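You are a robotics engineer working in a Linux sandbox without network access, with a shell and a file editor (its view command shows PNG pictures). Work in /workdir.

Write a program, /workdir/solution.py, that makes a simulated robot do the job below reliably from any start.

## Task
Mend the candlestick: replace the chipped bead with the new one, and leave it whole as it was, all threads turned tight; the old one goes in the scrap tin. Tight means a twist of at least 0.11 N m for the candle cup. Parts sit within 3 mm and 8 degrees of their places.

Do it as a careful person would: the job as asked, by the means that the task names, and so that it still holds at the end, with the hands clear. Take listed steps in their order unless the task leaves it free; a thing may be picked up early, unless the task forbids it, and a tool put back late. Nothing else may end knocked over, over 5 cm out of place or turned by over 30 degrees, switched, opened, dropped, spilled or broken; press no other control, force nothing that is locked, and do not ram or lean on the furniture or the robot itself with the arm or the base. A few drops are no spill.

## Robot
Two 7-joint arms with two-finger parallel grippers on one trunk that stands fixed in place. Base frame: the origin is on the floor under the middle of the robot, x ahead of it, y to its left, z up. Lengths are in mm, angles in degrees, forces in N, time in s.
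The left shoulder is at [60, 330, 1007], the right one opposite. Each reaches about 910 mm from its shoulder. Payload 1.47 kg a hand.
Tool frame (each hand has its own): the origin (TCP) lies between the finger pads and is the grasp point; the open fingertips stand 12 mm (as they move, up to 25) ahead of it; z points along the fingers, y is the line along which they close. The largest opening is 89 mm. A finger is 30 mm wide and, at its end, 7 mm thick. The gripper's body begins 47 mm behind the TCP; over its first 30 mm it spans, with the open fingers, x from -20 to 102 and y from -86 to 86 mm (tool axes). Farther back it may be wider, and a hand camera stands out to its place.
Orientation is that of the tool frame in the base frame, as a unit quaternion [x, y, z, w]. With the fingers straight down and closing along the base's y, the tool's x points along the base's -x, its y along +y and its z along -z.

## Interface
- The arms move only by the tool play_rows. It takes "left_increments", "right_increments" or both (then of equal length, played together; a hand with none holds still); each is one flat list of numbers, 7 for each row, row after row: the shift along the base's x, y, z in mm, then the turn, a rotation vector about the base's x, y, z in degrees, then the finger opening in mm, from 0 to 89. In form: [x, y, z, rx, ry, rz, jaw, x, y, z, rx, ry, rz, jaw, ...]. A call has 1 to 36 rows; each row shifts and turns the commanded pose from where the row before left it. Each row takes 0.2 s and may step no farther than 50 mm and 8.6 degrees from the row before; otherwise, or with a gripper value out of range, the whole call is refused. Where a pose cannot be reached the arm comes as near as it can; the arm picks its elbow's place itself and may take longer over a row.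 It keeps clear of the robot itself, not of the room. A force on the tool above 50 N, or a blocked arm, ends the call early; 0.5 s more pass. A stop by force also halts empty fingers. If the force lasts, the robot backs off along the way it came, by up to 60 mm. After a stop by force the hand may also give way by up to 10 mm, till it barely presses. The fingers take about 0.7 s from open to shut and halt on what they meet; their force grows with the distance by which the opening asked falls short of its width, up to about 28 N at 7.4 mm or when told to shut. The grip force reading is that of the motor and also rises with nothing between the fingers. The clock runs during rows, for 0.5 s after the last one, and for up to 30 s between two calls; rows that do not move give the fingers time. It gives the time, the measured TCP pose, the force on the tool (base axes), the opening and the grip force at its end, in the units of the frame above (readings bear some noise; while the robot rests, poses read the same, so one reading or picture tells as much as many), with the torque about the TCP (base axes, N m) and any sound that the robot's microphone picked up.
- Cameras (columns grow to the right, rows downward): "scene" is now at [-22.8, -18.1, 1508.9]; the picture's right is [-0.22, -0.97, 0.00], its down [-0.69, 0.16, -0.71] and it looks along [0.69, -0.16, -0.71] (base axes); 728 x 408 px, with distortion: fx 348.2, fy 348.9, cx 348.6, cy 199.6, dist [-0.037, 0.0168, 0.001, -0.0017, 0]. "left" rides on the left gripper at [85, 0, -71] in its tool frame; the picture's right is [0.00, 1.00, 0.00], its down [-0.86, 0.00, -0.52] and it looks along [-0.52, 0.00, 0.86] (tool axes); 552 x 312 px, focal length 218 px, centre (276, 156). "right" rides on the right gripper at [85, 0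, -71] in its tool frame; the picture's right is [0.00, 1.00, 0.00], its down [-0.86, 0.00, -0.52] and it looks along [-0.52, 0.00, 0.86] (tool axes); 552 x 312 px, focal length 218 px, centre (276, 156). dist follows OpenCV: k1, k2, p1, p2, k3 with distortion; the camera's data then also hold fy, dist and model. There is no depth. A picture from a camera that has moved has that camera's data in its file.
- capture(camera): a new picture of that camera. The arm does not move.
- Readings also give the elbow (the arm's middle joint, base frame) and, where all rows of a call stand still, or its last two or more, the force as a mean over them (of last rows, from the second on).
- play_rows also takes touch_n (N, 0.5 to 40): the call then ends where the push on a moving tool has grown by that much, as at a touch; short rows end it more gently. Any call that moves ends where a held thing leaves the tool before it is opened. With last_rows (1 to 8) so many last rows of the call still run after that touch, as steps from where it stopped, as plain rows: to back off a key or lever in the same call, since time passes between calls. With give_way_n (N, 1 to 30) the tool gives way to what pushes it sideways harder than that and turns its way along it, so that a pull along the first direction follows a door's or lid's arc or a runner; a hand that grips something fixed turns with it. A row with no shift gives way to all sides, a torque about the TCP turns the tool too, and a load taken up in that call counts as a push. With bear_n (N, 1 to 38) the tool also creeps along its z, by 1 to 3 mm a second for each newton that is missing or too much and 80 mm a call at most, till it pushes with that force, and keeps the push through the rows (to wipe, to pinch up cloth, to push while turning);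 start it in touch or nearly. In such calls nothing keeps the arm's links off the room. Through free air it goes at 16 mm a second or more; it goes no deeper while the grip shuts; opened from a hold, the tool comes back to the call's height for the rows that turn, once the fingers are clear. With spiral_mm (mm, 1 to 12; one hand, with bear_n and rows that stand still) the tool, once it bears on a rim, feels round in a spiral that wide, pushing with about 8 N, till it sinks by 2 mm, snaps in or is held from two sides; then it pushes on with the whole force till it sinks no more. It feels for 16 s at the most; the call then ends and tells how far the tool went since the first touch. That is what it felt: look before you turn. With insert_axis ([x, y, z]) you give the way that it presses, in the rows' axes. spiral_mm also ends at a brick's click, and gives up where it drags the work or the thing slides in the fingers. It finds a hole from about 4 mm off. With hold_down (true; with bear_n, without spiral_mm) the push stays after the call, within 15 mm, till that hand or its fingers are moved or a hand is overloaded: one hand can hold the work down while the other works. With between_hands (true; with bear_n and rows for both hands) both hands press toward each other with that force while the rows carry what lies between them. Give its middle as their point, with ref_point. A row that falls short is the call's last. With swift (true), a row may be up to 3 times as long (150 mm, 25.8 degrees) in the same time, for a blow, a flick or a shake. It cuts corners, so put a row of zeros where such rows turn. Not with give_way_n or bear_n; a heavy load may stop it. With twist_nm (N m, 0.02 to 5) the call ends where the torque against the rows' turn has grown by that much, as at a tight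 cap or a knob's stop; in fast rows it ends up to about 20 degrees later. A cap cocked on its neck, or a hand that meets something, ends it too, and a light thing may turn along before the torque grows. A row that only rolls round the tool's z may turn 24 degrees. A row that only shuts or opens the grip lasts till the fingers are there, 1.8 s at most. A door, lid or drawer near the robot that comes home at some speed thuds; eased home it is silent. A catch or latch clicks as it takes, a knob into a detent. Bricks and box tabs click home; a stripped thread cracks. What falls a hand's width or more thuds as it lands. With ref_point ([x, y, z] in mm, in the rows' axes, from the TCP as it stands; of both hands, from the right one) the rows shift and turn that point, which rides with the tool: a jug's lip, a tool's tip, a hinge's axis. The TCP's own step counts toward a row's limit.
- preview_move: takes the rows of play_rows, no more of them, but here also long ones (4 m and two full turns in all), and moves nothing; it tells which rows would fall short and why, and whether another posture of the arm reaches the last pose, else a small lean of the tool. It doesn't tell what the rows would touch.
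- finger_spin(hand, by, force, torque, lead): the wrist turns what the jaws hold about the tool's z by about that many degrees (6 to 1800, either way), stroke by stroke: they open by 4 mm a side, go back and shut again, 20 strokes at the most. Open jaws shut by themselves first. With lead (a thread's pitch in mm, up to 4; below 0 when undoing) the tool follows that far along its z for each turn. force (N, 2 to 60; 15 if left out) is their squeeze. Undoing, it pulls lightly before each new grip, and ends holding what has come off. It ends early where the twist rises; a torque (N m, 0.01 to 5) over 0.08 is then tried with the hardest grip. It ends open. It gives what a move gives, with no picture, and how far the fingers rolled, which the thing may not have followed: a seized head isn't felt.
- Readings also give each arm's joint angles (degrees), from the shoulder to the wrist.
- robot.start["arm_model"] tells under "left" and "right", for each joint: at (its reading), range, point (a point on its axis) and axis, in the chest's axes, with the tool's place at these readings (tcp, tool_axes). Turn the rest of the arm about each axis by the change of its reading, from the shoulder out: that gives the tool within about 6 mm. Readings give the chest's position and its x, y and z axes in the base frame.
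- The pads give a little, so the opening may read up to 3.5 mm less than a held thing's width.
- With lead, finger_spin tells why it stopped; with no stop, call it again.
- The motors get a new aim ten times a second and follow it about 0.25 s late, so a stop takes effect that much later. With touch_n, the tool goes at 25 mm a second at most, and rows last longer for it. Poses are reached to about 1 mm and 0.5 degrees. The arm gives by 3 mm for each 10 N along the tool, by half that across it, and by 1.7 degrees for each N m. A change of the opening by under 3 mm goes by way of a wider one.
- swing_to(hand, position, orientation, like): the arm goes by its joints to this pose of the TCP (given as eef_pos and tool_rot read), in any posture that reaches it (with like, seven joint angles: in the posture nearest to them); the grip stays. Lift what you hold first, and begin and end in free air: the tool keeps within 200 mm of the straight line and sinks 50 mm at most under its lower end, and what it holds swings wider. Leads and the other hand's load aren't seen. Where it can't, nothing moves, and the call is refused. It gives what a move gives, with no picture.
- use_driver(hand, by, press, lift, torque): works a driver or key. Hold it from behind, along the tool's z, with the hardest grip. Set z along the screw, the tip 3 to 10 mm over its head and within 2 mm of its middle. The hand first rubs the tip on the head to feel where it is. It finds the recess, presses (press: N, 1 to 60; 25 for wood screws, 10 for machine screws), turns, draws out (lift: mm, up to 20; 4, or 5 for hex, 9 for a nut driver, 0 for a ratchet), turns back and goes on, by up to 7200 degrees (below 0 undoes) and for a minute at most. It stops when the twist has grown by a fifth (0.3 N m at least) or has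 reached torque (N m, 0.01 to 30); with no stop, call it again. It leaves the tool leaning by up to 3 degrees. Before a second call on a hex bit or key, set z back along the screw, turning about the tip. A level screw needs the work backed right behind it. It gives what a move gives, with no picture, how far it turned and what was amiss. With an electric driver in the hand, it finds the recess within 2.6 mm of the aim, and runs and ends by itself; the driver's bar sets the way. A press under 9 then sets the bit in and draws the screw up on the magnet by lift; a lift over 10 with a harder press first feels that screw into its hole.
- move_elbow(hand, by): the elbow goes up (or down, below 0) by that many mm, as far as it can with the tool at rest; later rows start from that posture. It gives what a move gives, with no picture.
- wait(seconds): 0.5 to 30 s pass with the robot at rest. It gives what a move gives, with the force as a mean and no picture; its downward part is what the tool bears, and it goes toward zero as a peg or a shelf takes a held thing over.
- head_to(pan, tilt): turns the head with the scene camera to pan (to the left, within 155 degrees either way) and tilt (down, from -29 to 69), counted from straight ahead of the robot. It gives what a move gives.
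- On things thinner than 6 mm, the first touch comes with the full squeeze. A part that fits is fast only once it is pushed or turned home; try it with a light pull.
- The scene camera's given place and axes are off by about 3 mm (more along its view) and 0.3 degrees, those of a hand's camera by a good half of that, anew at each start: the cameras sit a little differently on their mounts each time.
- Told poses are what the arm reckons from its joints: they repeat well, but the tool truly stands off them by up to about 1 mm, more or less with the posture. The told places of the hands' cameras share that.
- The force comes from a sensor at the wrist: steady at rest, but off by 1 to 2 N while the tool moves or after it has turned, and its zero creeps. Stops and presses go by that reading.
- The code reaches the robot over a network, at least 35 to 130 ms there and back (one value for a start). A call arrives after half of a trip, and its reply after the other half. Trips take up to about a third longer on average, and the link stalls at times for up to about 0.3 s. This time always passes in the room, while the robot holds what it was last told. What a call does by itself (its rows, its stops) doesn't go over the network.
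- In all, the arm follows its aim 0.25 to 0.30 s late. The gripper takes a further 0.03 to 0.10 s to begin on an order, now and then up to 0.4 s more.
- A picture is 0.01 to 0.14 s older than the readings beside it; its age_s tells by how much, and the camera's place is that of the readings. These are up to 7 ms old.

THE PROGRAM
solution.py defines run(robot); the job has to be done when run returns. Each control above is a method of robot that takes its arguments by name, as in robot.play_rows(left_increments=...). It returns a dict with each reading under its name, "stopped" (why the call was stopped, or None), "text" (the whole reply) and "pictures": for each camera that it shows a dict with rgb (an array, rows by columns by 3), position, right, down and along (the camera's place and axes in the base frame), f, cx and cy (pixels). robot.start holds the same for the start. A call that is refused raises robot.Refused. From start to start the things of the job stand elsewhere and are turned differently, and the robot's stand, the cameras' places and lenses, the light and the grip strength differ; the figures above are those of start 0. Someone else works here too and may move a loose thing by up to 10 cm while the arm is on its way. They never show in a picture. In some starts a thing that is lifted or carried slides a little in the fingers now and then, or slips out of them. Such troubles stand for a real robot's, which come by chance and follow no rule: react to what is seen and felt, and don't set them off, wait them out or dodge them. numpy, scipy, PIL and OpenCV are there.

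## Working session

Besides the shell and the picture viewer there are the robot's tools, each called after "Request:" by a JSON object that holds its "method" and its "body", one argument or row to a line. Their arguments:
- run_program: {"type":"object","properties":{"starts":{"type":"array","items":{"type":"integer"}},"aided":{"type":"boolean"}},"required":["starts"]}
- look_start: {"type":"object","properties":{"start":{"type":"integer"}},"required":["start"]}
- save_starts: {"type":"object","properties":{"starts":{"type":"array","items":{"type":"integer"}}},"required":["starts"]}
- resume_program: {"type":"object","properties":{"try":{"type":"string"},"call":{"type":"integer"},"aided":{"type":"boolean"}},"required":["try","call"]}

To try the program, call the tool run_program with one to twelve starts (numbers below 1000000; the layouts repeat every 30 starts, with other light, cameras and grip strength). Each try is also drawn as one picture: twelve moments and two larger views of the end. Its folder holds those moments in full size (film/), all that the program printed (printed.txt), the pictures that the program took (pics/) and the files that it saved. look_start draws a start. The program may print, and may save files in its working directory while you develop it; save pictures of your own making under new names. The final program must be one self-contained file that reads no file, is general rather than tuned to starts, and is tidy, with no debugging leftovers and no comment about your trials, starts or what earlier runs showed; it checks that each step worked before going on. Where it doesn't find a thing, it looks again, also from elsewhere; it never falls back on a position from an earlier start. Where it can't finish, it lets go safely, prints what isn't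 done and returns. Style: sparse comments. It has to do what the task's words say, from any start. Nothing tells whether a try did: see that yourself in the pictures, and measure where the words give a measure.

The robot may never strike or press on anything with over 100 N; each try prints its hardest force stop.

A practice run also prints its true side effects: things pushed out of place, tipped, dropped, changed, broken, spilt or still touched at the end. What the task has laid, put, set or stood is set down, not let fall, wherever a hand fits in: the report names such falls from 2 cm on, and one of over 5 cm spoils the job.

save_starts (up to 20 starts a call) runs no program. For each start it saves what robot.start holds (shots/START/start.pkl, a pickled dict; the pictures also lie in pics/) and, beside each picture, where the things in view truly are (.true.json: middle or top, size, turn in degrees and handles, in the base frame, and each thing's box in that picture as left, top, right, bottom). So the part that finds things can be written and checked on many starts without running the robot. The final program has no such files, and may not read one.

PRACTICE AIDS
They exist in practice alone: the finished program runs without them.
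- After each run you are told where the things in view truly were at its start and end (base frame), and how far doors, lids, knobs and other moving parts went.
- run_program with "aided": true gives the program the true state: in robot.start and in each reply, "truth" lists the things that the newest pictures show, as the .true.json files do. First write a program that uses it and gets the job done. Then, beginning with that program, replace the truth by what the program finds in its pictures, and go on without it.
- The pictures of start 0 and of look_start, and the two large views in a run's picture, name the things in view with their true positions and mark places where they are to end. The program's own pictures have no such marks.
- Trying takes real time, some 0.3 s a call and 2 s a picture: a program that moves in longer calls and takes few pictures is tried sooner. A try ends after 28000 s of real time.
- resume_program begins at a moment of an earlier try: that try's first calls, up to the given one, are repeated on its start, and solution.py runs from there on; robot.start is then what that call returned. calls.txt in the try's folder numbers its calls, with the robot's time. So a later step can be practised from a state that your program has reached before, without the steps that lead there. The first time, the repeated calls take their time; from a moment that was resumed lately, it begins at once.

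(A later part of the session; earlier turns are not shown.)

Request:
{"method": "run_program", "body": {
  "starts": [143,173,180,156,160,175],
  "aided": true
}}

```text
start 143: the program ran to its end; ended at 402 s after 212 calls; force stops 0; side effects: none; picture: runs/030_start143/film.png
truly, at the start (base frame, mm): candlestick foot middle [657.0, -14.0, 839.0], turned -105.0 degrees; large blue bead middle [657.0, -14.0, 801.0], turned -105.0 degrees; large yellow bead middle [657.0, -14.0, 823.0], turned -105.0 degrees; large red bead middle [657.0, -14.0, 843.0], turned -105.0 degrees; large yellow bead middle [657.0, -14.0, 863.0], turned -105.0 degrees; new bead middle [798.0, 136.0, 775.0], turned 134.0 degrees; brass drip dish middle [657.0, -14.0, 907.0], turned -105.0 degrees; candle cup middle [657.0, -14.0, 929.0], turned -105.0 degrees; chipped bead middle [657.0, -14.0, 885.0], turned -105.0 degrees; stick scrap top [620.0, -164.0, 764.0], turned -90.0 degrees; spare bead tray middle [650.0, 203.0, 766.0], turned -71.0 degrees; scrap tin middle [620.0, -164.0, 774.0], turned -90.0 degrees
truly, at the end (base frame, mm): candlestick foot middle [656.0, -15.0, 839.0], turned -105.0 degrees; large blue bead middle [656.0, -15.0, 801.0], turned -105.0 degrees; large yellow bead middle [656.0, -15.0, 823.0], turned -105.0 degrees; large red bead middle [656.0, -15.0, 843.0], turned -105.0 degrees; large yellow bead middle [656.0, -15.0, 863.0], turned -106.0 degrees; new bead middle [657.0, -15.0, 885.0], turned -49.0 degrees; brass drip dish middle [656.0, -15.0, 907.0], turned -107.0 degrees; candle cup middle [656.0, -15.0, 929.0], turned 82.0 degrees; chipped bead middle [626.0, -161.0, 779.0], turned -133.0 degrees; stick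 scrap top [620.0, -164.0, 764.0], turned -90.0 degrees; candlestick leaflet middle [673.0, 518.0, 893.0], turned -90.0 degrees; scrap tin middle [620.0, -164.0, 774.0], turned -90.0 degrees; spare bead tray middle [650.0, 203.0, 766.0], turned -71.0 degrees
truly, parts that move: packing drawer slides from 0 (shut) to 320 (open) mm: 0 at the start, 0 to 0 on the way, 0 at the end; tape measure rewind button slides from 0 (shut) to 1 (open) mm: -0 at the start, -0 to -0 on the way, -0 at the end

start 173: the program ran to its end; ended at 404 s after 214 calls; force stops 0; side effects: none; picture: runs/030_start173/film.png
truly, at the start (base frame, mm): candlestick foot middle [657.0, -14.0, 839.0], turned -105.0 degrees; large blue bead middle [657.0, -14.0, 801.0], turned -105.0 degrees; large yellow bead middle [657.0, -14.0, 823.0], turned -105.0 degrees; large red bead middle [657.0, -14.0, 843.0], turned -105.0 degrees; large yellow bead middle [657.0, -14.0, 863.0], turned -105.0 degrees; new bead middle [798.0, 136.0, 775.0], turned 134.0 degrees; brass drip dish middle [657.0, -14.0, 907.0], turned -105.0 degrees; candle cup middle [657.0, -14.0, 929.0], turned -105.0 degrees; chipped bead middle [657.0, -14.0, 885.0], turned -105.0 degrees; stick scrap top [620.0, -164.0, 764.0], turned -90.0 degrees; scrap tin middle [620.0, -164.0, 774.0], turned -90.0 degrees
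truly, at the end (base frame, mm): candlestick foot middle [656.0, -15.0, 839.0], turned -105.0 degrees; large blue bead middle [656.0, -15.0, 801.0], turned -105.0 degrees; large yellow bead middle [656.0, -15.0, 823.0], turned -105.0 degrees; large red bead middle [656.0, -15.0, 843.0], turned -105.0 degrees; large yellow bead middle [656.0, -15.0, 863.0], turned -106.0 degrees; new bead middle [656.0, -15.0, 885.0], turned -39.0 degrees; brass drip dish middle [656.0, -15.0, 907.0], turned -107.0 degrees; candle cup middle [656.0, -15.0, 929.0], turned 82.0 degrees; chipped bead middle [620.0, -168.0, 779.0], turned -132.0 degrees; stick scrap top [620.0, -164.0, 764.0], turned -90.0 degrees; candlestick leaflet middle [673.0, 518.0, 893.0], turned -90.0 degrees; scrap tin middle [620.0, -164.0, 774.0], turned -90.0 degrees; spare bead tray middle [650.0, 203.0, 766.0], turned -71.0 degrees
truly, parts that move: packing drawer slides from 0 (shut) to 320 (open) mm: 0 at the start, 0 to 0 on the way, 0 at the end; tape measure rewind button slides from 0 (shut) to 1 (open) mm: -0 at the start, -0 to -0 on the way, -0 at the end

start 180: the program ran to its end; ended at 414 s after 219 calls; force stops 0; side effects: none; picture: runs/030_start180/film.png
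truly, at the start (base frame, mm): candlestick foot middle [691.0, -62.0, 839.0], turned -129.0 degrees; large blue bead middle [691.0, -62.0, 801.0], turned -129.0 degrees; large yellow bead middle [691.0, -62.0, 823.0], turned -129.0 degrees; large red bead middle [691.0, -62.0, 843.0], turned -129.0 degrees; large yellow bead middle [691.0, -62.0, 863.0], turned -129.0 degrees; new bead middle [701.0, 72.0, 775.0], turned 107.0 degrees; brass drip dish middle [691.0, -62.0, 907.0], turned -129.0 degrees; candle cup middle [691.0, -62.0, 929.0], turned -129.0 degrees; chipped bead middle [691.0, -62.0, 885.0], turned -129.0 degrees; stick scrap top [648.0, -217.0, 764.0], turned -88.0 degrees; scrap tin middle [648.0, -217.0, 774.0], turned -88.0 degrees; spare bead tray middle [661.0, 174.0, 766.0], turned -90.0 degrees
truly, at the end (base frame, mm): candlestick foot middle [691.0, -62.0, 839.0], turned -130.0 degrees; large blue bead middle [691.0, -62.0, 801.0], turned -130.0 degrees; large yellow bead middle [691.0, -62.0, 823.0], turned -130.0 degrees; large red bead middle [691.0, -62.0, 843.0], turned -131.0 degrees; large yellow bead middle [691.0, -62.0, 863.0], turned -131.0 degrees; new bead middle [692.0, -61.0, 885.0], turned 64.0 degrees; brass drip dish middle [691.0, -61.0, 907.0], turned -40.0 degrees; candle cup middle [691.0, -62.0, 929.0], turned 47.0 degrees; chipped bead middle [648.0, -222.0, 779.0], turned -152.0 degrees; stick scrap top [648.0, -217.0, 764.0], turned -88.0 degrees; candlestick leaflet middle [664.0, 460.0, 893.0], turned -88.0 degrees; scrap tin middle [648.0, -217.0, 774.0], turned -88.0 degrees; spare bead tray middle [661.0, 174.0, 766.0], turned -90.0 degrees
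truly, parts that move: tape measure rewind button slides from 0 (shut) to 1 (open) mm: -0 at the start, -0 to -0 on the way, -0 at the end; packing drawer slides from 0 (shut) to 320 (open) mm: 0 at the start, 0 to 0 on the way, 0 at the end
Setback: the new bead slipped out of the fingers.

start 156: the program ran to its end; ended at 408 s after 210 calls; force stops 0; side effects: none; picture: runs/030_start156/film.png
truly, at the start (base frame, mm): candlestick foot middle [672.0, 150.0, 839.0], turned -107.0 degrees; large blue bead middle [672.0, 150.0, 801.0], turned -107.0 degrees; large yellow bead middle [672.0, 150.0, 823.0], turned -107.0 degrees; large red bead middle [672.0, 150.0, 843.0], turned -107.0 degrees; large yellow bead middle [672.0, 150.0, 863.0], turned -107.0 degrees; new bead middle [841.0, 67.0, 775.0], turned -120.0 degrees; brass drip dish middle [672.0, 150.0, 907.0], turned -107.0 degrees; candle cup middle [672.0, 150.0, 929.0], turned -107.0 degrees; chipped bead middle [672.0, 150.0, 885.0], turned -107.0 degrees; stick scrap top [681.0, -75.0, 764.0], turned -122.0 degrees
truly, at the end (base frame, mm): candlestick foot middle [672.0, 150.0, 839.0], turned -107.0 degrees; large blue bead middle [672.0, 150.0, 801.0], turned -107.0 degrees; large yellow bead middle [672.0, 150.0, 823.0], turned -108.0 degrees; large red bead middle [672.0, 150.0, 843.0], turned -108.0 degrees; large yellow bead middle [672.0, 150.0, 863.0], turned -108.0 degrees; new bead middle [672.0, 151.0, 885.0], turned -153.0 degrees; brass drip dish middle [672.0, 151.0, 907.0], turned -117.0 degrees; candle cup middle [672.0, 150.0, 929.0], turned 97.0 degrees; chipped bead middle [687.0, -79.0, 779.0], turned -119.0 degrees; stick scrap top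 [681.0, -75.0, 764.0], turned -122.0 degrees; spare bead tray middle [684.0, 313.0, 766.0], turned -84.0 degrees
truly, parts that move: tape measure rewind button slides from 0 (shut) to 1 (open) mm: -0 at the start, -0 to -0 on the way, -0 at the end; packing drawer slides from 0 (shut) to 320 (open) mm: 0 at the start, 0 to 0 on the way, 0 at the end
Setback: the chipped bead slipped out of the fingers.

start 160: the program ran to its end; ended at 372 s after 201 calls; force stops 0; side effects: none; picture: runs/030_start160/film.png
truly, at the start (base frame, mm): candlestick foot middle [634.0, 90.0, 839.0], turned -39.0 degrees; large blue bead middle [634.0, 90.0, 801.0], turned -39.0 degrees; large yellow bead middle [634.0, 90.0, 823.0], turned -39.0 degrees; large red bead middle [634.0, 90.0, 843.0], turned -39.0 degrees; large yellow bead middle [634.0, 90.0, 863.0], turned -39.0 degrees; new bead middle [633.0, 212.0, 781.0], turned 62.0 degrees; brass drip dish middle [634.0, 90.0, 907.0], turned -39.0 degrees; candle cup middle [634.0, 90.0, 929.0], turned -39.0 degrees; chipped bead middle [634.0, 90.0, 885.0], turned -39.0 degrees; stick scrap top [620.0, -89.0, 764.0], turned -101.0 degrees; scrap tin middle [620.0, -89.0, 774.0], turned -101.0 degrees
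truly, at the end (base frame, mm): candlestick foot middle [631.0, 91.0, 839.0], turned -41.0 degrees; large blue bead middle [631.0, 90.0, 801.0], turned -42.0 degrees; large yellow bead middle [631.0, 90.0, 823.0], turned -42.0 degrees; large red bead middle [631.0, 90.0, 843.0], turned -42.0 degrees; new bead middle [631.0, 91.0, 885.0], turned -39.0 degrees; brass drip dish middle [631.0, 91.0, 907.0], turned -42.0 degrees; candle cup middle [631.0, 91.0, 929.0], turned 148.0 degrees; chipped bead middle [625.0, -89.0, 779.0], turned -43.0 degrees; stick scrap top [620.0, -89.0, 764.0], turned -101.0 degrees; candlestick leaflet middle [666.0, 559.0, 893.0], turned -91.0 degrees; spare bead tray middle [648.0, 242.0, 766.0], turned -99.0 degrees
truly, parts that move: tape measure rewind button slides from 0 (shut) to 1 (open) mm: -0 at the start, -0 to -0 on the way, -0 at the end

start 175: the program ran to its end; ended at 374 s after 199 calls; force stops 0; side effects: none; picture: runs/030_start175/film.png
truly, at the start (base frame, mm): candlestick foot middle [649.0, 54.0, 839.0], turned -63.0 degrees; large blue bead middle [649.0, 54.0, 801.0], turned -63.0 degrees; large yellow bead middle [649.0, 54.0, 823.0], turned -63.0 degrees; large red bead middle [649.0, 54.0, 843.0], turned -63.0 degrees; large yellow bead middle [649.0, 54.0, 863.0], turned -63.0 degrees; new bead middle [778.0, 161.0, 775.0], turned -44.0 degrees; brass drip dish middle [649.0, 54.0, 907.0], turned -63.0 degrees; candle cup middle [649.0, 54.0, 929.0], turned -63.0 degrees; chipped bead middle [649.0, 54.0, 885.0], turned -63.0 degrees; stick scrap top [627.0, -127.0, 764.0], turned -89.0 degrees; scrap tin middle [627.0, -127.0, 774.0], turned -89.0 degrees
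truly, at the end (base frame, mm): candlestick foot middle [647.0, 55.0, 839.0], turned -68.0 degrees; large blue bead middle [647.0, 55.0, 801.0], turned -68.0 degrees; large yellow bead middle [647.0, 55.0, 823.0], turned -68.0 degrees; large red bead middle [647.0, 55.0, 843.0], turned -68.0 degrees; large yellow bead middle [647.0, 55.0, 863.0], turned -69.0 degrees; new bead middle [648.0, 56.0, 885.0], turned -45.0 degrees; brass drip dish middle [648.0, 56.0, 907.0], turned -70.0 degrees; candle cup middle [647.0, 55.0, 929.0], turned 132.0 degrees; chipped bead middle [632.0, -130.0, 779.0], turned -37.0 degrees; stick scrap top [627.0, -127.0, 764.0], turned -89.0 degrees; spare bead tray middle [621.0, 294.0, 766.0], turned -91.0 degrees; candlestick leaflet middle [656.0, 602.0, 893.0], turned -93.0 degrees
truly, parts that move: tape measure rewind button slides from 0 (shut) to 1 (open) mm: -0 at the start, -0 to -0 on the way, -0 at the end; packing drawer slides from 0 (shut) to 320 (open) mm: 0 at the start, 0 to 0 on the way, 0 at the end
```

```bash
cd /workdir; python sm.py 030; grep -c "leant\|hardest press\|arm is stretched\|did not get to" runs/030*/log.txt; for d in runs/030*; do echo $d; cat $d/printed.txt | head; done
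```

```text
030_start143 dabs b1 d1 c1 | twist rows x,12,3 | rim 973.7
030_start156 dabs b1 d1 c1 | twist rows x,12,3 | rim 972.7
      #11 .5] [-166. 0.1 0.1] F[0.0 0.3 -0.1] T0.0 w50.2 !left hand out of reach approached as far as the arm can: row 1
030_start160 dabs b3 d1 c1 | twist rows x,11,3 | rim 972.8
      #11 [-172.5 -0.1 -0. ] F[-0.1 -0.1 0.2] T0.0 w49.9 !left hand out of reach approached as far as the arm can: row 1
030_start173 dabs b1 d1 c2 | twist rows x,10,3 | rim 972.2
030_start175 dabs b1 d1 c1 | twist rows x,15,7 | rim 973.7
      #11 [-174.6 -0.1 0.1] F[-0.2 -0.3 0.0] T0.01 w49.9 !left hand out of reach approached as far as the arm can: row 1
030_start180 dabs b0 b1 d1 c1 | twist rows x,12,2 | rim 972.6
runs/030_start143/log.txt:0
runs/030_start156/log.txt:0
runs/030_start160/log.txt:0
runs/030_start173/log.txt:0
runs/030_start175/log.txt:0
runs/030_start180/log.txt:0
runs/030_start143
runs/030_start156
Setback: the chipped bead slipped out of the fingers.
runs/030_start160
runs/030_start173
runs/030_start175
runs/030_start180
Setback: the new bead slipped out of the fingers.
```

```bash
cd /workdir; grep -n "^\(7\|8\|9\|10\|11\|12\|13\) " runs/030_start160/log.txt | cut -c1-330; echo; grep -n -B4 -A3 "slipped" runs/030_start156/log.txt | cut -c1-300 | head -30; echo; grep -n -B4 -A2 "slipped" runs/030_start180/log.txt | cut -c1-300 | head -20
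```

```text
19:7 17.1 captu left
20:8 19.0 play_ l n6 d[ -0.4 -0.2 -1.1 -120.5] j55 -> [631.8 94.5 974.6] [-142.1 -0.1 -0. ] F[0.0 0.2 -0.2] T0.0 w54.8
21:9 19.0 captu left
31:10 21.1 play_ l n5 d[ 1.8 -3.1 0.4 -30.5] j50 -> [634.1 91.4 975.8] [-172.5 0. 0. ] F[0.1 0.1 -0.2] T0.0 w49.9
32:11 22.4 move_ l n1 d[0 0 0 0] j0 by=200 -> [634.1 91.5 975.0] [-172.5 -0.1 -0. ] F[-0.1 -0.1 0.2] T0.0 w49.9 !left hand out of reach approached as far as the arm can: row 1
33:12 22.4 captu left
36:13 24.6 play_ l n7 d[-0.9 -0.4 -30. 0. ] j50 touch=5 -> [633.1 91.2 945.5] [-172.5 0. 0. ] F[0.0 -0.1 0.1] T0.0 w49.9

163-87 173.2 play_ l n1 d[0.4 -1. -0.5 0. ] j63 -> [671.0 149.8 896.4] [-16.3 -0.2 0.1] F[0.0 -0.1 0.2] T0.0 w62.7
164-88 174.5 play_ l n1 d[0. 0. 0. 0.] j0 -> [671.1 149.8 896.7] [-16.3 -0.3 0.3] F[-0.2 0.0 -0.1] T0.0 w39.9 HELD[0.7 -0.4 11.7 0.4]
165-> lift_off left
166-89 176.4 play_ l n17 d[0. 0. 65.3 0. ] j0 touch=7 give_=1 -> [672.4 149.5 925.5] [-16.3 -0.9 0.2] F[-4.7 1.7 7.9] T-0.02 w5.6 !TOUCH 7 <old 672 150 885 -106 0>
167:< lift_off RAISED Trouble('the chipped bead slipped out of the fingers')
168:< take_off RAISED Trouble('the chipped bead slipped out of the fingers')
169-> empty_hands
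170-90 177.9 play_ l n1 d[0. 0. 0. 0.] j20 -> [672.4 149.5 925.5] [-16.3 -0.8 0.2] F[0.0 0.1 0.0] T-0.01 w20.1
171-> seek chipped bead

224-> find_rod new bead -0.01
225-> reach_stick -0.01
226-> travel right Pose([684.7 -65.2 987. ] 23 0) None
227-106 194.9 play_ r n7 d[-20.2 -12.8 198.5 -0. ] j0 -> [680.2 63.6 967.0] [-30.1 -24.2 0.7] F[-0.3 1.3 1.8] T-0.09 w0.0 !stopped in row 7 (right hand): the held thing left the tool; the commanded pose is now the measured one <new 698 66 775 118 0>
228:< travel RAISED Trouble('the new bead slipped out of the fingers')
229:< reach_stick RAISED Trouble('the new bead slipped out of the fingers')
230:< find_rod RAISED Trouble('the new bead slipped out of the fingers')
231:< slip_on RAISED Trouble('the new bead slipped out of the fingers')
232-> empty_hands
233-107 195.9 play_ r n1 d[0. 0. 0. 0.] j14 -> [679.6 62.5 963.5] [-29.9 -24. 0.3] F[-0.1 -0.3 0.2] T0.01 w14.0
```

```bash
cd /workdir; cat src/*.py > solution.py; python -m py_compile solution.py; awk 'length>120' solution.py | wc -l; python -m pyflakes solution.py 2>&1 | head; grep -n "#" solution.py; grep -n "open(\|pickle\|truth\|print(" solution.py; cp solution.py /tmp/final_031.py; cat src/10_view.py src/20_find.py src/25_bench.py
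```

```text
0
python3.13: No module named pyflakes
15:# Turned parts as convex pieces: (colour, [(radius, height over the part's origin), ...]).
930:    # Moving about
976:    # Finding things
1126:    # Handling loose parts
1286:    # Work at the rod
1491:            print(f"Setback: {trouble}.")
1497:    print(f"Not done: {'; '.join(job.left_undone())}.")
1502:            print(f"The {hand.side} hand could not withdraw: {trouble}.")
class View:
    """One picture with its camera model, colour maps and the pixels that the robot hides."""

    HUES = {"teal": (180, 22, 0.22), "blue": (228, 20, 0.3), "red": (356, 14, 0.4), "brass": (45, 15, 0.3)}

    def __init__(self, picture, bodies=(), mount=np.zeros(6)):
        self.told = np.array(picture["position"], float), vec(picture["right"], picture["down"], picture["along"])
        self.remount(mount)
        self.focal = vec(picture["f"], picture.get("fy", picture["f"]))
        self.centre = vec(picture["cx"], picture["cy"])
        self.dist = np.array(picture.get("dist", np.zeros(5)), float)
        rgb = np.asarray(picture["rgb"], np.float32) / 255
        self.open = np.ones(rgb.shape[:2], np.float32)
        for body in bodies:
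            self.hide(body)
        self.rgb = self.balanced(rgb)
        smooth = cv2.GaussianBlur(self.rgb, (0, 0), 0.6)
        self.hue, self.sat, self.val = cv2.split(cv2.cvtColor(smooth, cv2.COLOR_RGB2HSV))
        self.maps = {}

    def remount(self, mount):
        """Shift (mm) and turn (degrees) the camera from its told place, along its own axes."""
        pos, axes = self.told
        self.mount = np.array(mount)
        self.pos = pos + mount[:3] @ axes
        self.axes = Rotation.from_rotvec(mount[3:], degrees=True).as_matrix().T @ axes

    def balanced(self, rgb):
        """Scale the channels so that the grey bench top reads (1, 1, 1)."""
        pixels = cv2.blur(rgb, (3, 3))[::4, ::4][self.open[::4, ::4] > 0]
        if len(pixels):
            top = pixels.max(1)
            pixels = pixels[(top - pixels.min(1) < 0.25 * top) & (top > 0.55 * np.percentile(top, 90))]
        return rgb / np.median(pixels, 0) if len(pixels) > 50 else rgb / np.float32(0.7)

    def project(self, points):
        q = (np.asarray(points, float) - self.pos) @ self.axes.T
        xy = q[..., :2] / np.maximum(q[..., 2:], 1.0)
        if self.dist.any():
            k1, k2, p1, p2, k3 = self.dist
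            x, y = xy[..., 0], xy[..., 1]
            r2 = np.minimum(x * x + y * y, 4)
            k = 1 + r2 * (k1 + r2 * (k2 + r2 * k3))
            xy = np.stack([x * k + 2 * p1 * x * y + p2 * (r2 + 2 * x * x),
                           y * k + 2 * p2 * x * y + p1 * (r2 + 2 * y * y)], -1)
        return np.clip(xy * self.focal + self.centre, -9000, 9000)

    def ray(self, pixel):
        guess = np.array(pixel, float)
        for _ in range(6):
            way = unit(np.append((guess - self.centre) / self.focal, 1) @ self.axes)
            guess += pixel - self.project(self.pos + 500 * way)
        return way

    def on_level(self, pixel, z):
        way = self.ray(pixel)
        return self.pos + way * (z - self.pos[2]) / min(way[2], -1e-3)

    def hull(self, points):
        return cv2.convexHull(self.project(points).astype(np.float32))[:, 0]

    def hide(self, points):
        ahead = points[(points - self.pos) @ self.axes[2] > 15]
        if len(ahead) > 2:
            cv2.fillConvexPoly(self.open, np.round(self.hull(ahead)).astype(np.int32), 0)

    def without(self, shape, pos, rot=np.eye(3)):
        """A copy in which a shape, with a small margin, counts as hidden."""
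        view = copy.copy(self)
        view.open = self.open.copy()
        for _, profile in shape:
            view.hide(pos + revolve([(r + 3, z + dz) for r, z in profile for dz in (-3, 3)], 24) @ rot.T)
        return view

    def colour(self, name):
        if name not in self.maps:
            hue, spread, sat = self.HUES[name]
            off = np.abs((self.hue - hue + 180) % 360 - 180)
            self.maps[name] = (ramp(off, spread + 5, spread - 5) * ramp(self.sat, sat - 0.1, sat + 0.1)
                               * ramp(self.sat * self.val, 0.04, 0.12))
        return self.maps[name]

    @staticmethod
    def sample(image, pixels):
        flat = np.asarray(pixels, np.float32)
        flat = flat.reshape(flat.shape[0] if flat.ndim > 2 else 1, -1, 2)
        values = cv2.remap(image, flat, None, cv2.INTER_LINEAR)
        return values.reshape(np.shape(pixels)[:-1] + image.shape[2:])


def axes_about(axis):
    x = unit(np.cross([0, 1, 0] if abs(axis[1]) < 0.9 else [1, 0, 0], axis))
    return np.column_stack([x, np.cross(axis, x), axis])


def revolve(profile, count=48):
    a = np.linspace(0, 2 * np.pi, count, endpoint=False)
    return np.vstack([np.column_stack([r * np.cos(a), r * np.sin(a), np.full(count, z)]) for r, z in profile])


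def outline(view, shape, pos, rot):
    """Points on the visible outline of a shape: its own coordinates, image normals and colours."""
    hulls = []
    for _, profile in shape:
        local = revolve(profile)
        pixels = view.project(pos + local @ rot.T).astype(np.float32)
        order = cv2.convexHull(pixels, returnPoints=False)[:, 0]
        order = np.append(order, order[0])
        hulls.append((local[order], pixels[order]))
    points, normals, colours = [], [], []
    for index, (local, pixels) in enumerate(hulls):
        steps = np.diff(pixels, axis=0)
        length = np.append(0, np.cumsum(np.linalg.norm(steps, axis=1)))
        if shape[index][0] is None or not 10 < length[-1] < 3000:
            continue
        others = [hull for i, (_, hull) in enumerate(hulls) if i != index]
        for s in np.arange(0.1, length[-1], max(2.0, length[-1] / 70)):
            i = np.searchsorted(length, s) - 1
            part = (s - length[i]) / (length[i + 1] - length[i])
            normal = unit([steps[i, 1], -steps[i, 0]])
            outside = tuple(float(v) for v in pixels[i] + part * steps[i] + 1.5 * normal)
            if all(cv2.pointPolygonTest(hull, outside, False) < 0 for hull in others):
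                points.append(local[i] + part * (local[i + 1] - local[i]))
                normals.append(normal)
                colours.append(shape[index][0])
    points, normals = np.reshape(points, (-1, 3)), np.reshape(normals, (-1, 2))
    if not colours:
        return points, normals, np.array(colours)
    seen = view.sample(view.open, view.project(pos + points @ rot.T) + normals) > 0.99
    return points[seen], normals[seen], np.array(colours)[seen]


def find_edges(view, pixels, normals, colours, reach):
    """Along each normal, the offset at which the part's colour ends, and whether there is one."""
    step, pad, bleed = 0.5, 5, 0.3
    offsets = np.arange(-reach - pad * step, reach + pad * step + 0.01, step)
    lines = pixels[:, None] + offsets[None, :, None] * normals[:, None]
    rgb = view.sample(view.rgb, lines)
    rgb = rgb - 0.6 * rgb.mean(-1, keepdims=True)
    own = np.zeros(lines.shape[:2])
    for name in set(colours):
        own[colours == name] = view.sample(view.colour(name), lines[colours == name])
    change = np.linalg.norm(np.roll(rgb, 1, 1) - np.roll(rgb, -1, 1), axis=-1)
    inside = np.maximum(np.roll(own, 2, 1), np.roll(own, pad, 1))
    score = change * np.maximum(inside - 0.8 * np.roll(own, -pad, 1), 0) * (1 - 0.4 * np.abs(offsets) / reach)
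    best = pad + score[:, pad:-pad].argmax(1)
    near = best[:, None] + np.arange(-2, 3)
    weight = np.take_along_axis(change, near, 1) ** 2 + 1e-9
    return (offsets[near] * weight).sum(1) / weight.sum(1) + bleed, score[np.arange(len(best)), best] > 0.03


class Fit:
    """Pose of a shape from its outline in one or more views.

    shift (mm) and tilt (degrees) tell how far it may stray along and about the frame's axes.
    With calibrate, the camera's seat on its mount is fitted too.
    """

    def __init__(self, views, shape, pos, axis=UP, shift=(20, 20, 0), tilt=(0, 0), frame=np.eye(3), reach=8,
                 calibrate=False):
        self.views, self.frame, self.calibrate = views, frame, calibrate
        self.start = np.array(pos, float), axes_about(axis)
        scale = np.concatenate([shift, tilt, calibrate * vec(1.5, 1.5, 1.5, 0.15, 0.15, 0.15)])
        free = np.flatnonzero(scale)
        x = np.zeros(len(scale))
        self.score = 0.0
        for span in (reach, reach, max(reach / 2, 2.5), 2.5, 2.5):
            pos, rot = self.pose(x)
            marks = [mark for mark in (self.mark(view, shape, pos, rot, span) for view in views) if mark]
            if not marks:
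                break
            found = np.concatenate([mark[4] for mark in marks])
            for _ in range(3):
                miss = self.misses(marks, x)
                slopes = np.column_stack([self.misses(marks, x + 0.01 * e) - miss for e in np.eye(len(x))[free]]) / 0.01
                weight = 0.5 * found / (1 + (miss / (0.3 * span)) ** 2)
                prior = 1 / scale[free] ** 2
                x[free] -= np.linalg.solve(slopes.T @ (slopes * weight[:, None]) + np.diag(prior),
                                           slopes.T @ (weight * miss) + prior * x[free])
            self.score = float(np.sum(found * ramp(np.abs(self.misses(marks, x)), 2.2, 0.8)) / max(len(found), 20))
        self.pos, rot = self.pose(x)
        self.axis = rot[:, 2]

    def pose(self, x):
        if self.calibrate:
            for view in self.views:
                view.remount(x[5:])
        tilt = Rotation.from_rotvec(self.frame[:, :2] @ x[3:5], degrees=True).as_matrix()
        return self.start[0] + self.frame @ x[:3], tilt @ self.start[1]

    @staticmethod
    def mark(view, shape, pos, rot, span):
        points, normals, colours = outline(view, shape, pos, rot)
        if not len(points):
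            return None
        pixels = view.project(pos + points @ rot.T)
        offsets, found = find_edges(view, pixels, normals, colours, span)
        return view, points, normals, pixels + offsets[:, None] * normals, found

    def misses(self, marks, x):
        pos, rot = self.pose(x)
        return np.concatenate([((view.project(pos + points @ rot.T) - edges) * normals).sum(1)
                               for view, points, normals, edges, _ in marks])


GRID_STEP = 2.5
GRID = np.stack(np.meshgrid(np.arange(300, 1050, GRID_STEP), np.arange(-550, 650, GRID_STEP), [TABLE],
                            indexing="ij"), -1)[:, :, 0]


def disc(radius):
    size = 2 * int(round(radius)) + 1
    return cv2.getStructuringElement(cv2.MORPH_ELLIPSE, (size, size))


def cell_of(points):
    cells = np.round((np.asarray(points)[..., :2] - GRID[0, 0, :2]) / GRID_STEP).astype(int)
    cells = np.clip(cells, 0, np.array(GRID.shape[:2]) - 1)
    return cells[..., 0], cells[..., 1]


def grid_distance(point):
    return np.hypot(GRID[..., 0] - point[0], GRID[..., 1] - point[1])


def grid_around(point, radius):
    (top, bottom), (left, right) = cell_of([point - radius, point + radius])
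    return GRID[top:bottom + 1, left:right + 1]


def best_cell(score, grid=GRID):
    cell = np.unravel_index(score.argmax(), score.shape)
    return grid[cell].copy(), float(score[cell])


def find_candlestick(views):
    """The place where a red bead stands over a blue bead over a brass foot."""
    total = 0.0
    for view in views:
        blue, red, brass = (cv2.GaussianBlur(view.sample(view.colour(name) * view.open, view.project(GRID + z * UP)),
                                             (0, 0), size / GRID_STEP)
                            for name, z, size in (("blue", 32, 12), ("red", 77, 12), ("brass", 8, 30)))
        total = total + np.sqrt(blue * red) * ramp(brass, 0.05, 0.25)
    place, score = best_cell(total)
    return place if score > 0.25 else None


def blobs(view, colour, z):
    """Patches of a colour as (place at height z, diameter in mm, share of plain surroundings)."""
    mask = cv2.morphologyEx((view.colour(colour) * view.open > 0.5).astype(np.uint8), cv2.MORPH_CLOSE, disc(1))
    for contour in cv2.findContours(mask, cv2.RETR_EXTERNAL, cv2.CHAIN_APPROX_NONE)[0]:
        moments = cv2.moments(cv2.convexHull(contour))
        if moments["m00"] < 12:
            continue
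        pixel = vec(moments["m10"], moments["m01"]) / moments["m00"]
        place = view.on_level(pixel, z)
        radius = np.sqrt(moments["m00"] / np.pi) + 0.5
        slant = view.ray(pixel) @ view.axes[2]
        ring = pixel + revolve([(1.6 * radius, 0), (2.0 * radius, 0)], 24)[:, :2]
        seen = view.sample(view.open, ring) > 0.5
        plain = seen & (view.sample(view.sat, ring) < 0.22) & (view.sample(view.val, ring) > 0.45)
        size = 2 * radius * norm(place - view.pos) * slant ** 1.5 / view.focal[0]
        yield place, size, plain.sum() / max(seen.sum(), 1)


def tin_kernels(yaw):
    """Filters that sum the edges along the long and the short sides of the tin's rim."""
    along, across = turn(UP, yaw)[:2, :2].T
    for way, normal, half, offset in ((along, across, 45, 44), (across, along, 35, 54)):
        kernels = []
        for sign in (1, -1):
            kernel = np.zeros((61, 61), np.uint8)
            ends = [30 + (sign * offset * normal + t * way)[::-1] / GRID_STEP for t in (-half, half)]
            cv2.line(kernel, *(tuple(int(v) for v in np.round(16 * e)) for e in ends), 255, 1, cv2.LINE_AA, 4)
            kernels.append(kernel.astype(np.float32) / float(kernel.sum()))
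        yield normal.tolist(), kernels


def find_tin(views, grid):
    """Place and yaw of the grey tin, from the four sides of its rim."""
    maps = []
    for view in views:
        pixels = view.project(grid + 27 * UP)
        seen = cv2.erode(view.sample(view.open, pixels), disc(2))
        grey = cv2.GaussianBlur(view.sample(view.val, pixels), (0, 0), 0.7)
        coloured = ramp(view.sample(view.sat * np.minimum(view.val, 0.6), pixels), 0.08, 0.14)
        usable = seen * (1 - cv2.dilate(coloured, disc(2)))
        slopes = np.gradient(grey) * usable
        dark = ramp(grey, 0.85, 0.65) * usable
        near, far = (cv2.boxFilter(dark, -1, (n, n), normalize=False) for n in (59, 75))
        alone = ramp((far - near) / (75 ** 2 - 59 ** 2), 0.45, 0.1)
        maps.append((slopes, alone * ramp(cv2.blur(coloured * seen, (41, 41)), 0.4, 0.1)))
    best = (None, 0.0, 0.0)
    for yaw in range(0, 180, 6):
        sides = []
        for (nx, ny), kernels in tin_kernels(yaw):
            edges = sum(weight * cv2.dilate(ramp(np.abs(dx * nx + dy * ny) - np.abs(dy * nx - dx * ny), 0.01, 0.05),
                                            disc(1)) for (dx, dy), weight in maps)
            sides += [cv2.filter2D(edges.astype(np.float32), -1, kernel) for kernel in kernels]
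        place, score = best_cell(np.prod(np.maximum(sides, 0), 0) ** 0.25, grid)
        if score > best[2]:
            best = (place, float(yaw), score)
    return best


def bare_bench(view):
    """Grid cells where this view shows nothing but the bench top."""
    pixels = view.project(GRID)
    rgb = cv2.GaussianBlur(view.sample(cv2.GaussianBlur(view.rgb, (0, 0), 0.8), pixels), (0, 0), 1.3)
    grey = np.maximum(rgb.mean(-1), 0.05)
    reach = np.linalg.norm(GRID[..., :2] - view.pos[:2], axis=-1) < 1.6 * (view.pos[2] - TABLE)
    plain = (reach & (view.sample(view.open, pixels) > 0.99) & (grey > 0.55)
             & (np.ptp(rgb, axis=-1) < 0.09 * grey) & (np.hypot(*np.gradient(grey)) < 0.016))
    if not plain.any():
        return plain.astype(np.uint8)
    warmth = cv2.GaussianBlur((rgb[..., :2].mean(-1) - rgb[..., 2]) / grey, (0, 0), 1)
    plain &= warmth < np.percentile(warmth[plain], 40) + 0.022
    plain = cv2.morphologyEx(cv2.medianBlur(plain.astype(np.uint8), 3), cv2.MORPH_OPEN, disc(4))
    _, labels, stats, _ = cv2.connectedComponentsWithStats(plain, connectivity=4)
    return plain * (stats[:, cv2.CC_STAT_AREA] * GRID_STEP ** 2 > 12000)[labels]


class Bench:
    """An upper bound on the height of what stands on the bench, lowered by each line of sight."""

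    TALLEST = 270

    def __init__(self):
        self.bound = np.full(GRID.shape[:2], self.TALLEST, np.float32)
        self.edge = 0.0
        self.from_tall = None

    def add(self, view):
        above = view.pos[2] - TABLE
        bare = bare_bench(view)
        row, column = (view.pos[:2] - GRID[0, 0, :2]) / GRID_STEP
        for z in np.arange(0, min(self.TALLEST, 0.8 * above), 10):
            k = 1 - z / above
            clear = cv2.warpAffine(bare, vec([k, 0, column * (1 - k)], [0, k, row * (1 - k)]), bare.shape[::-1],
                                   flags=cv2.INTER_NEAREST)
            self.bound[(clear > 0) & (self.bound > z)] = z
        self.from_tall = None

    def find_edge(self):
        rows = np.flatnonzero((self.bound == 0).sum(1) * GRID_STEP > 150)
        self.edge = float(GRID[rows[0] if len(rows) else 0, 0, 0]) + 20

    def heights(self):
        return np.where(GRID[..., 0] < self.edge, 0, self.bound).astype(np.float32)

    def room(self, points):
        """The least distance from these points to anything that may be tall."""
        if self.from_tall is None:
            tall = cv2.morphologyEx(np.uint8(self.heights() >= self.TALLEST), cv2.MORPH_OPEN, disc(8))
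            self.from_tall = cv2.distanceTransform(1 - tall, cv2.DIST_L2, 5) * GRID_STEP
        over = np.maximum(points[..., 2] - TABLE - self.TALLEST, 0)
        return float(np.min(np.hypot(self.from_tall[cell_of(points)], over)))
```

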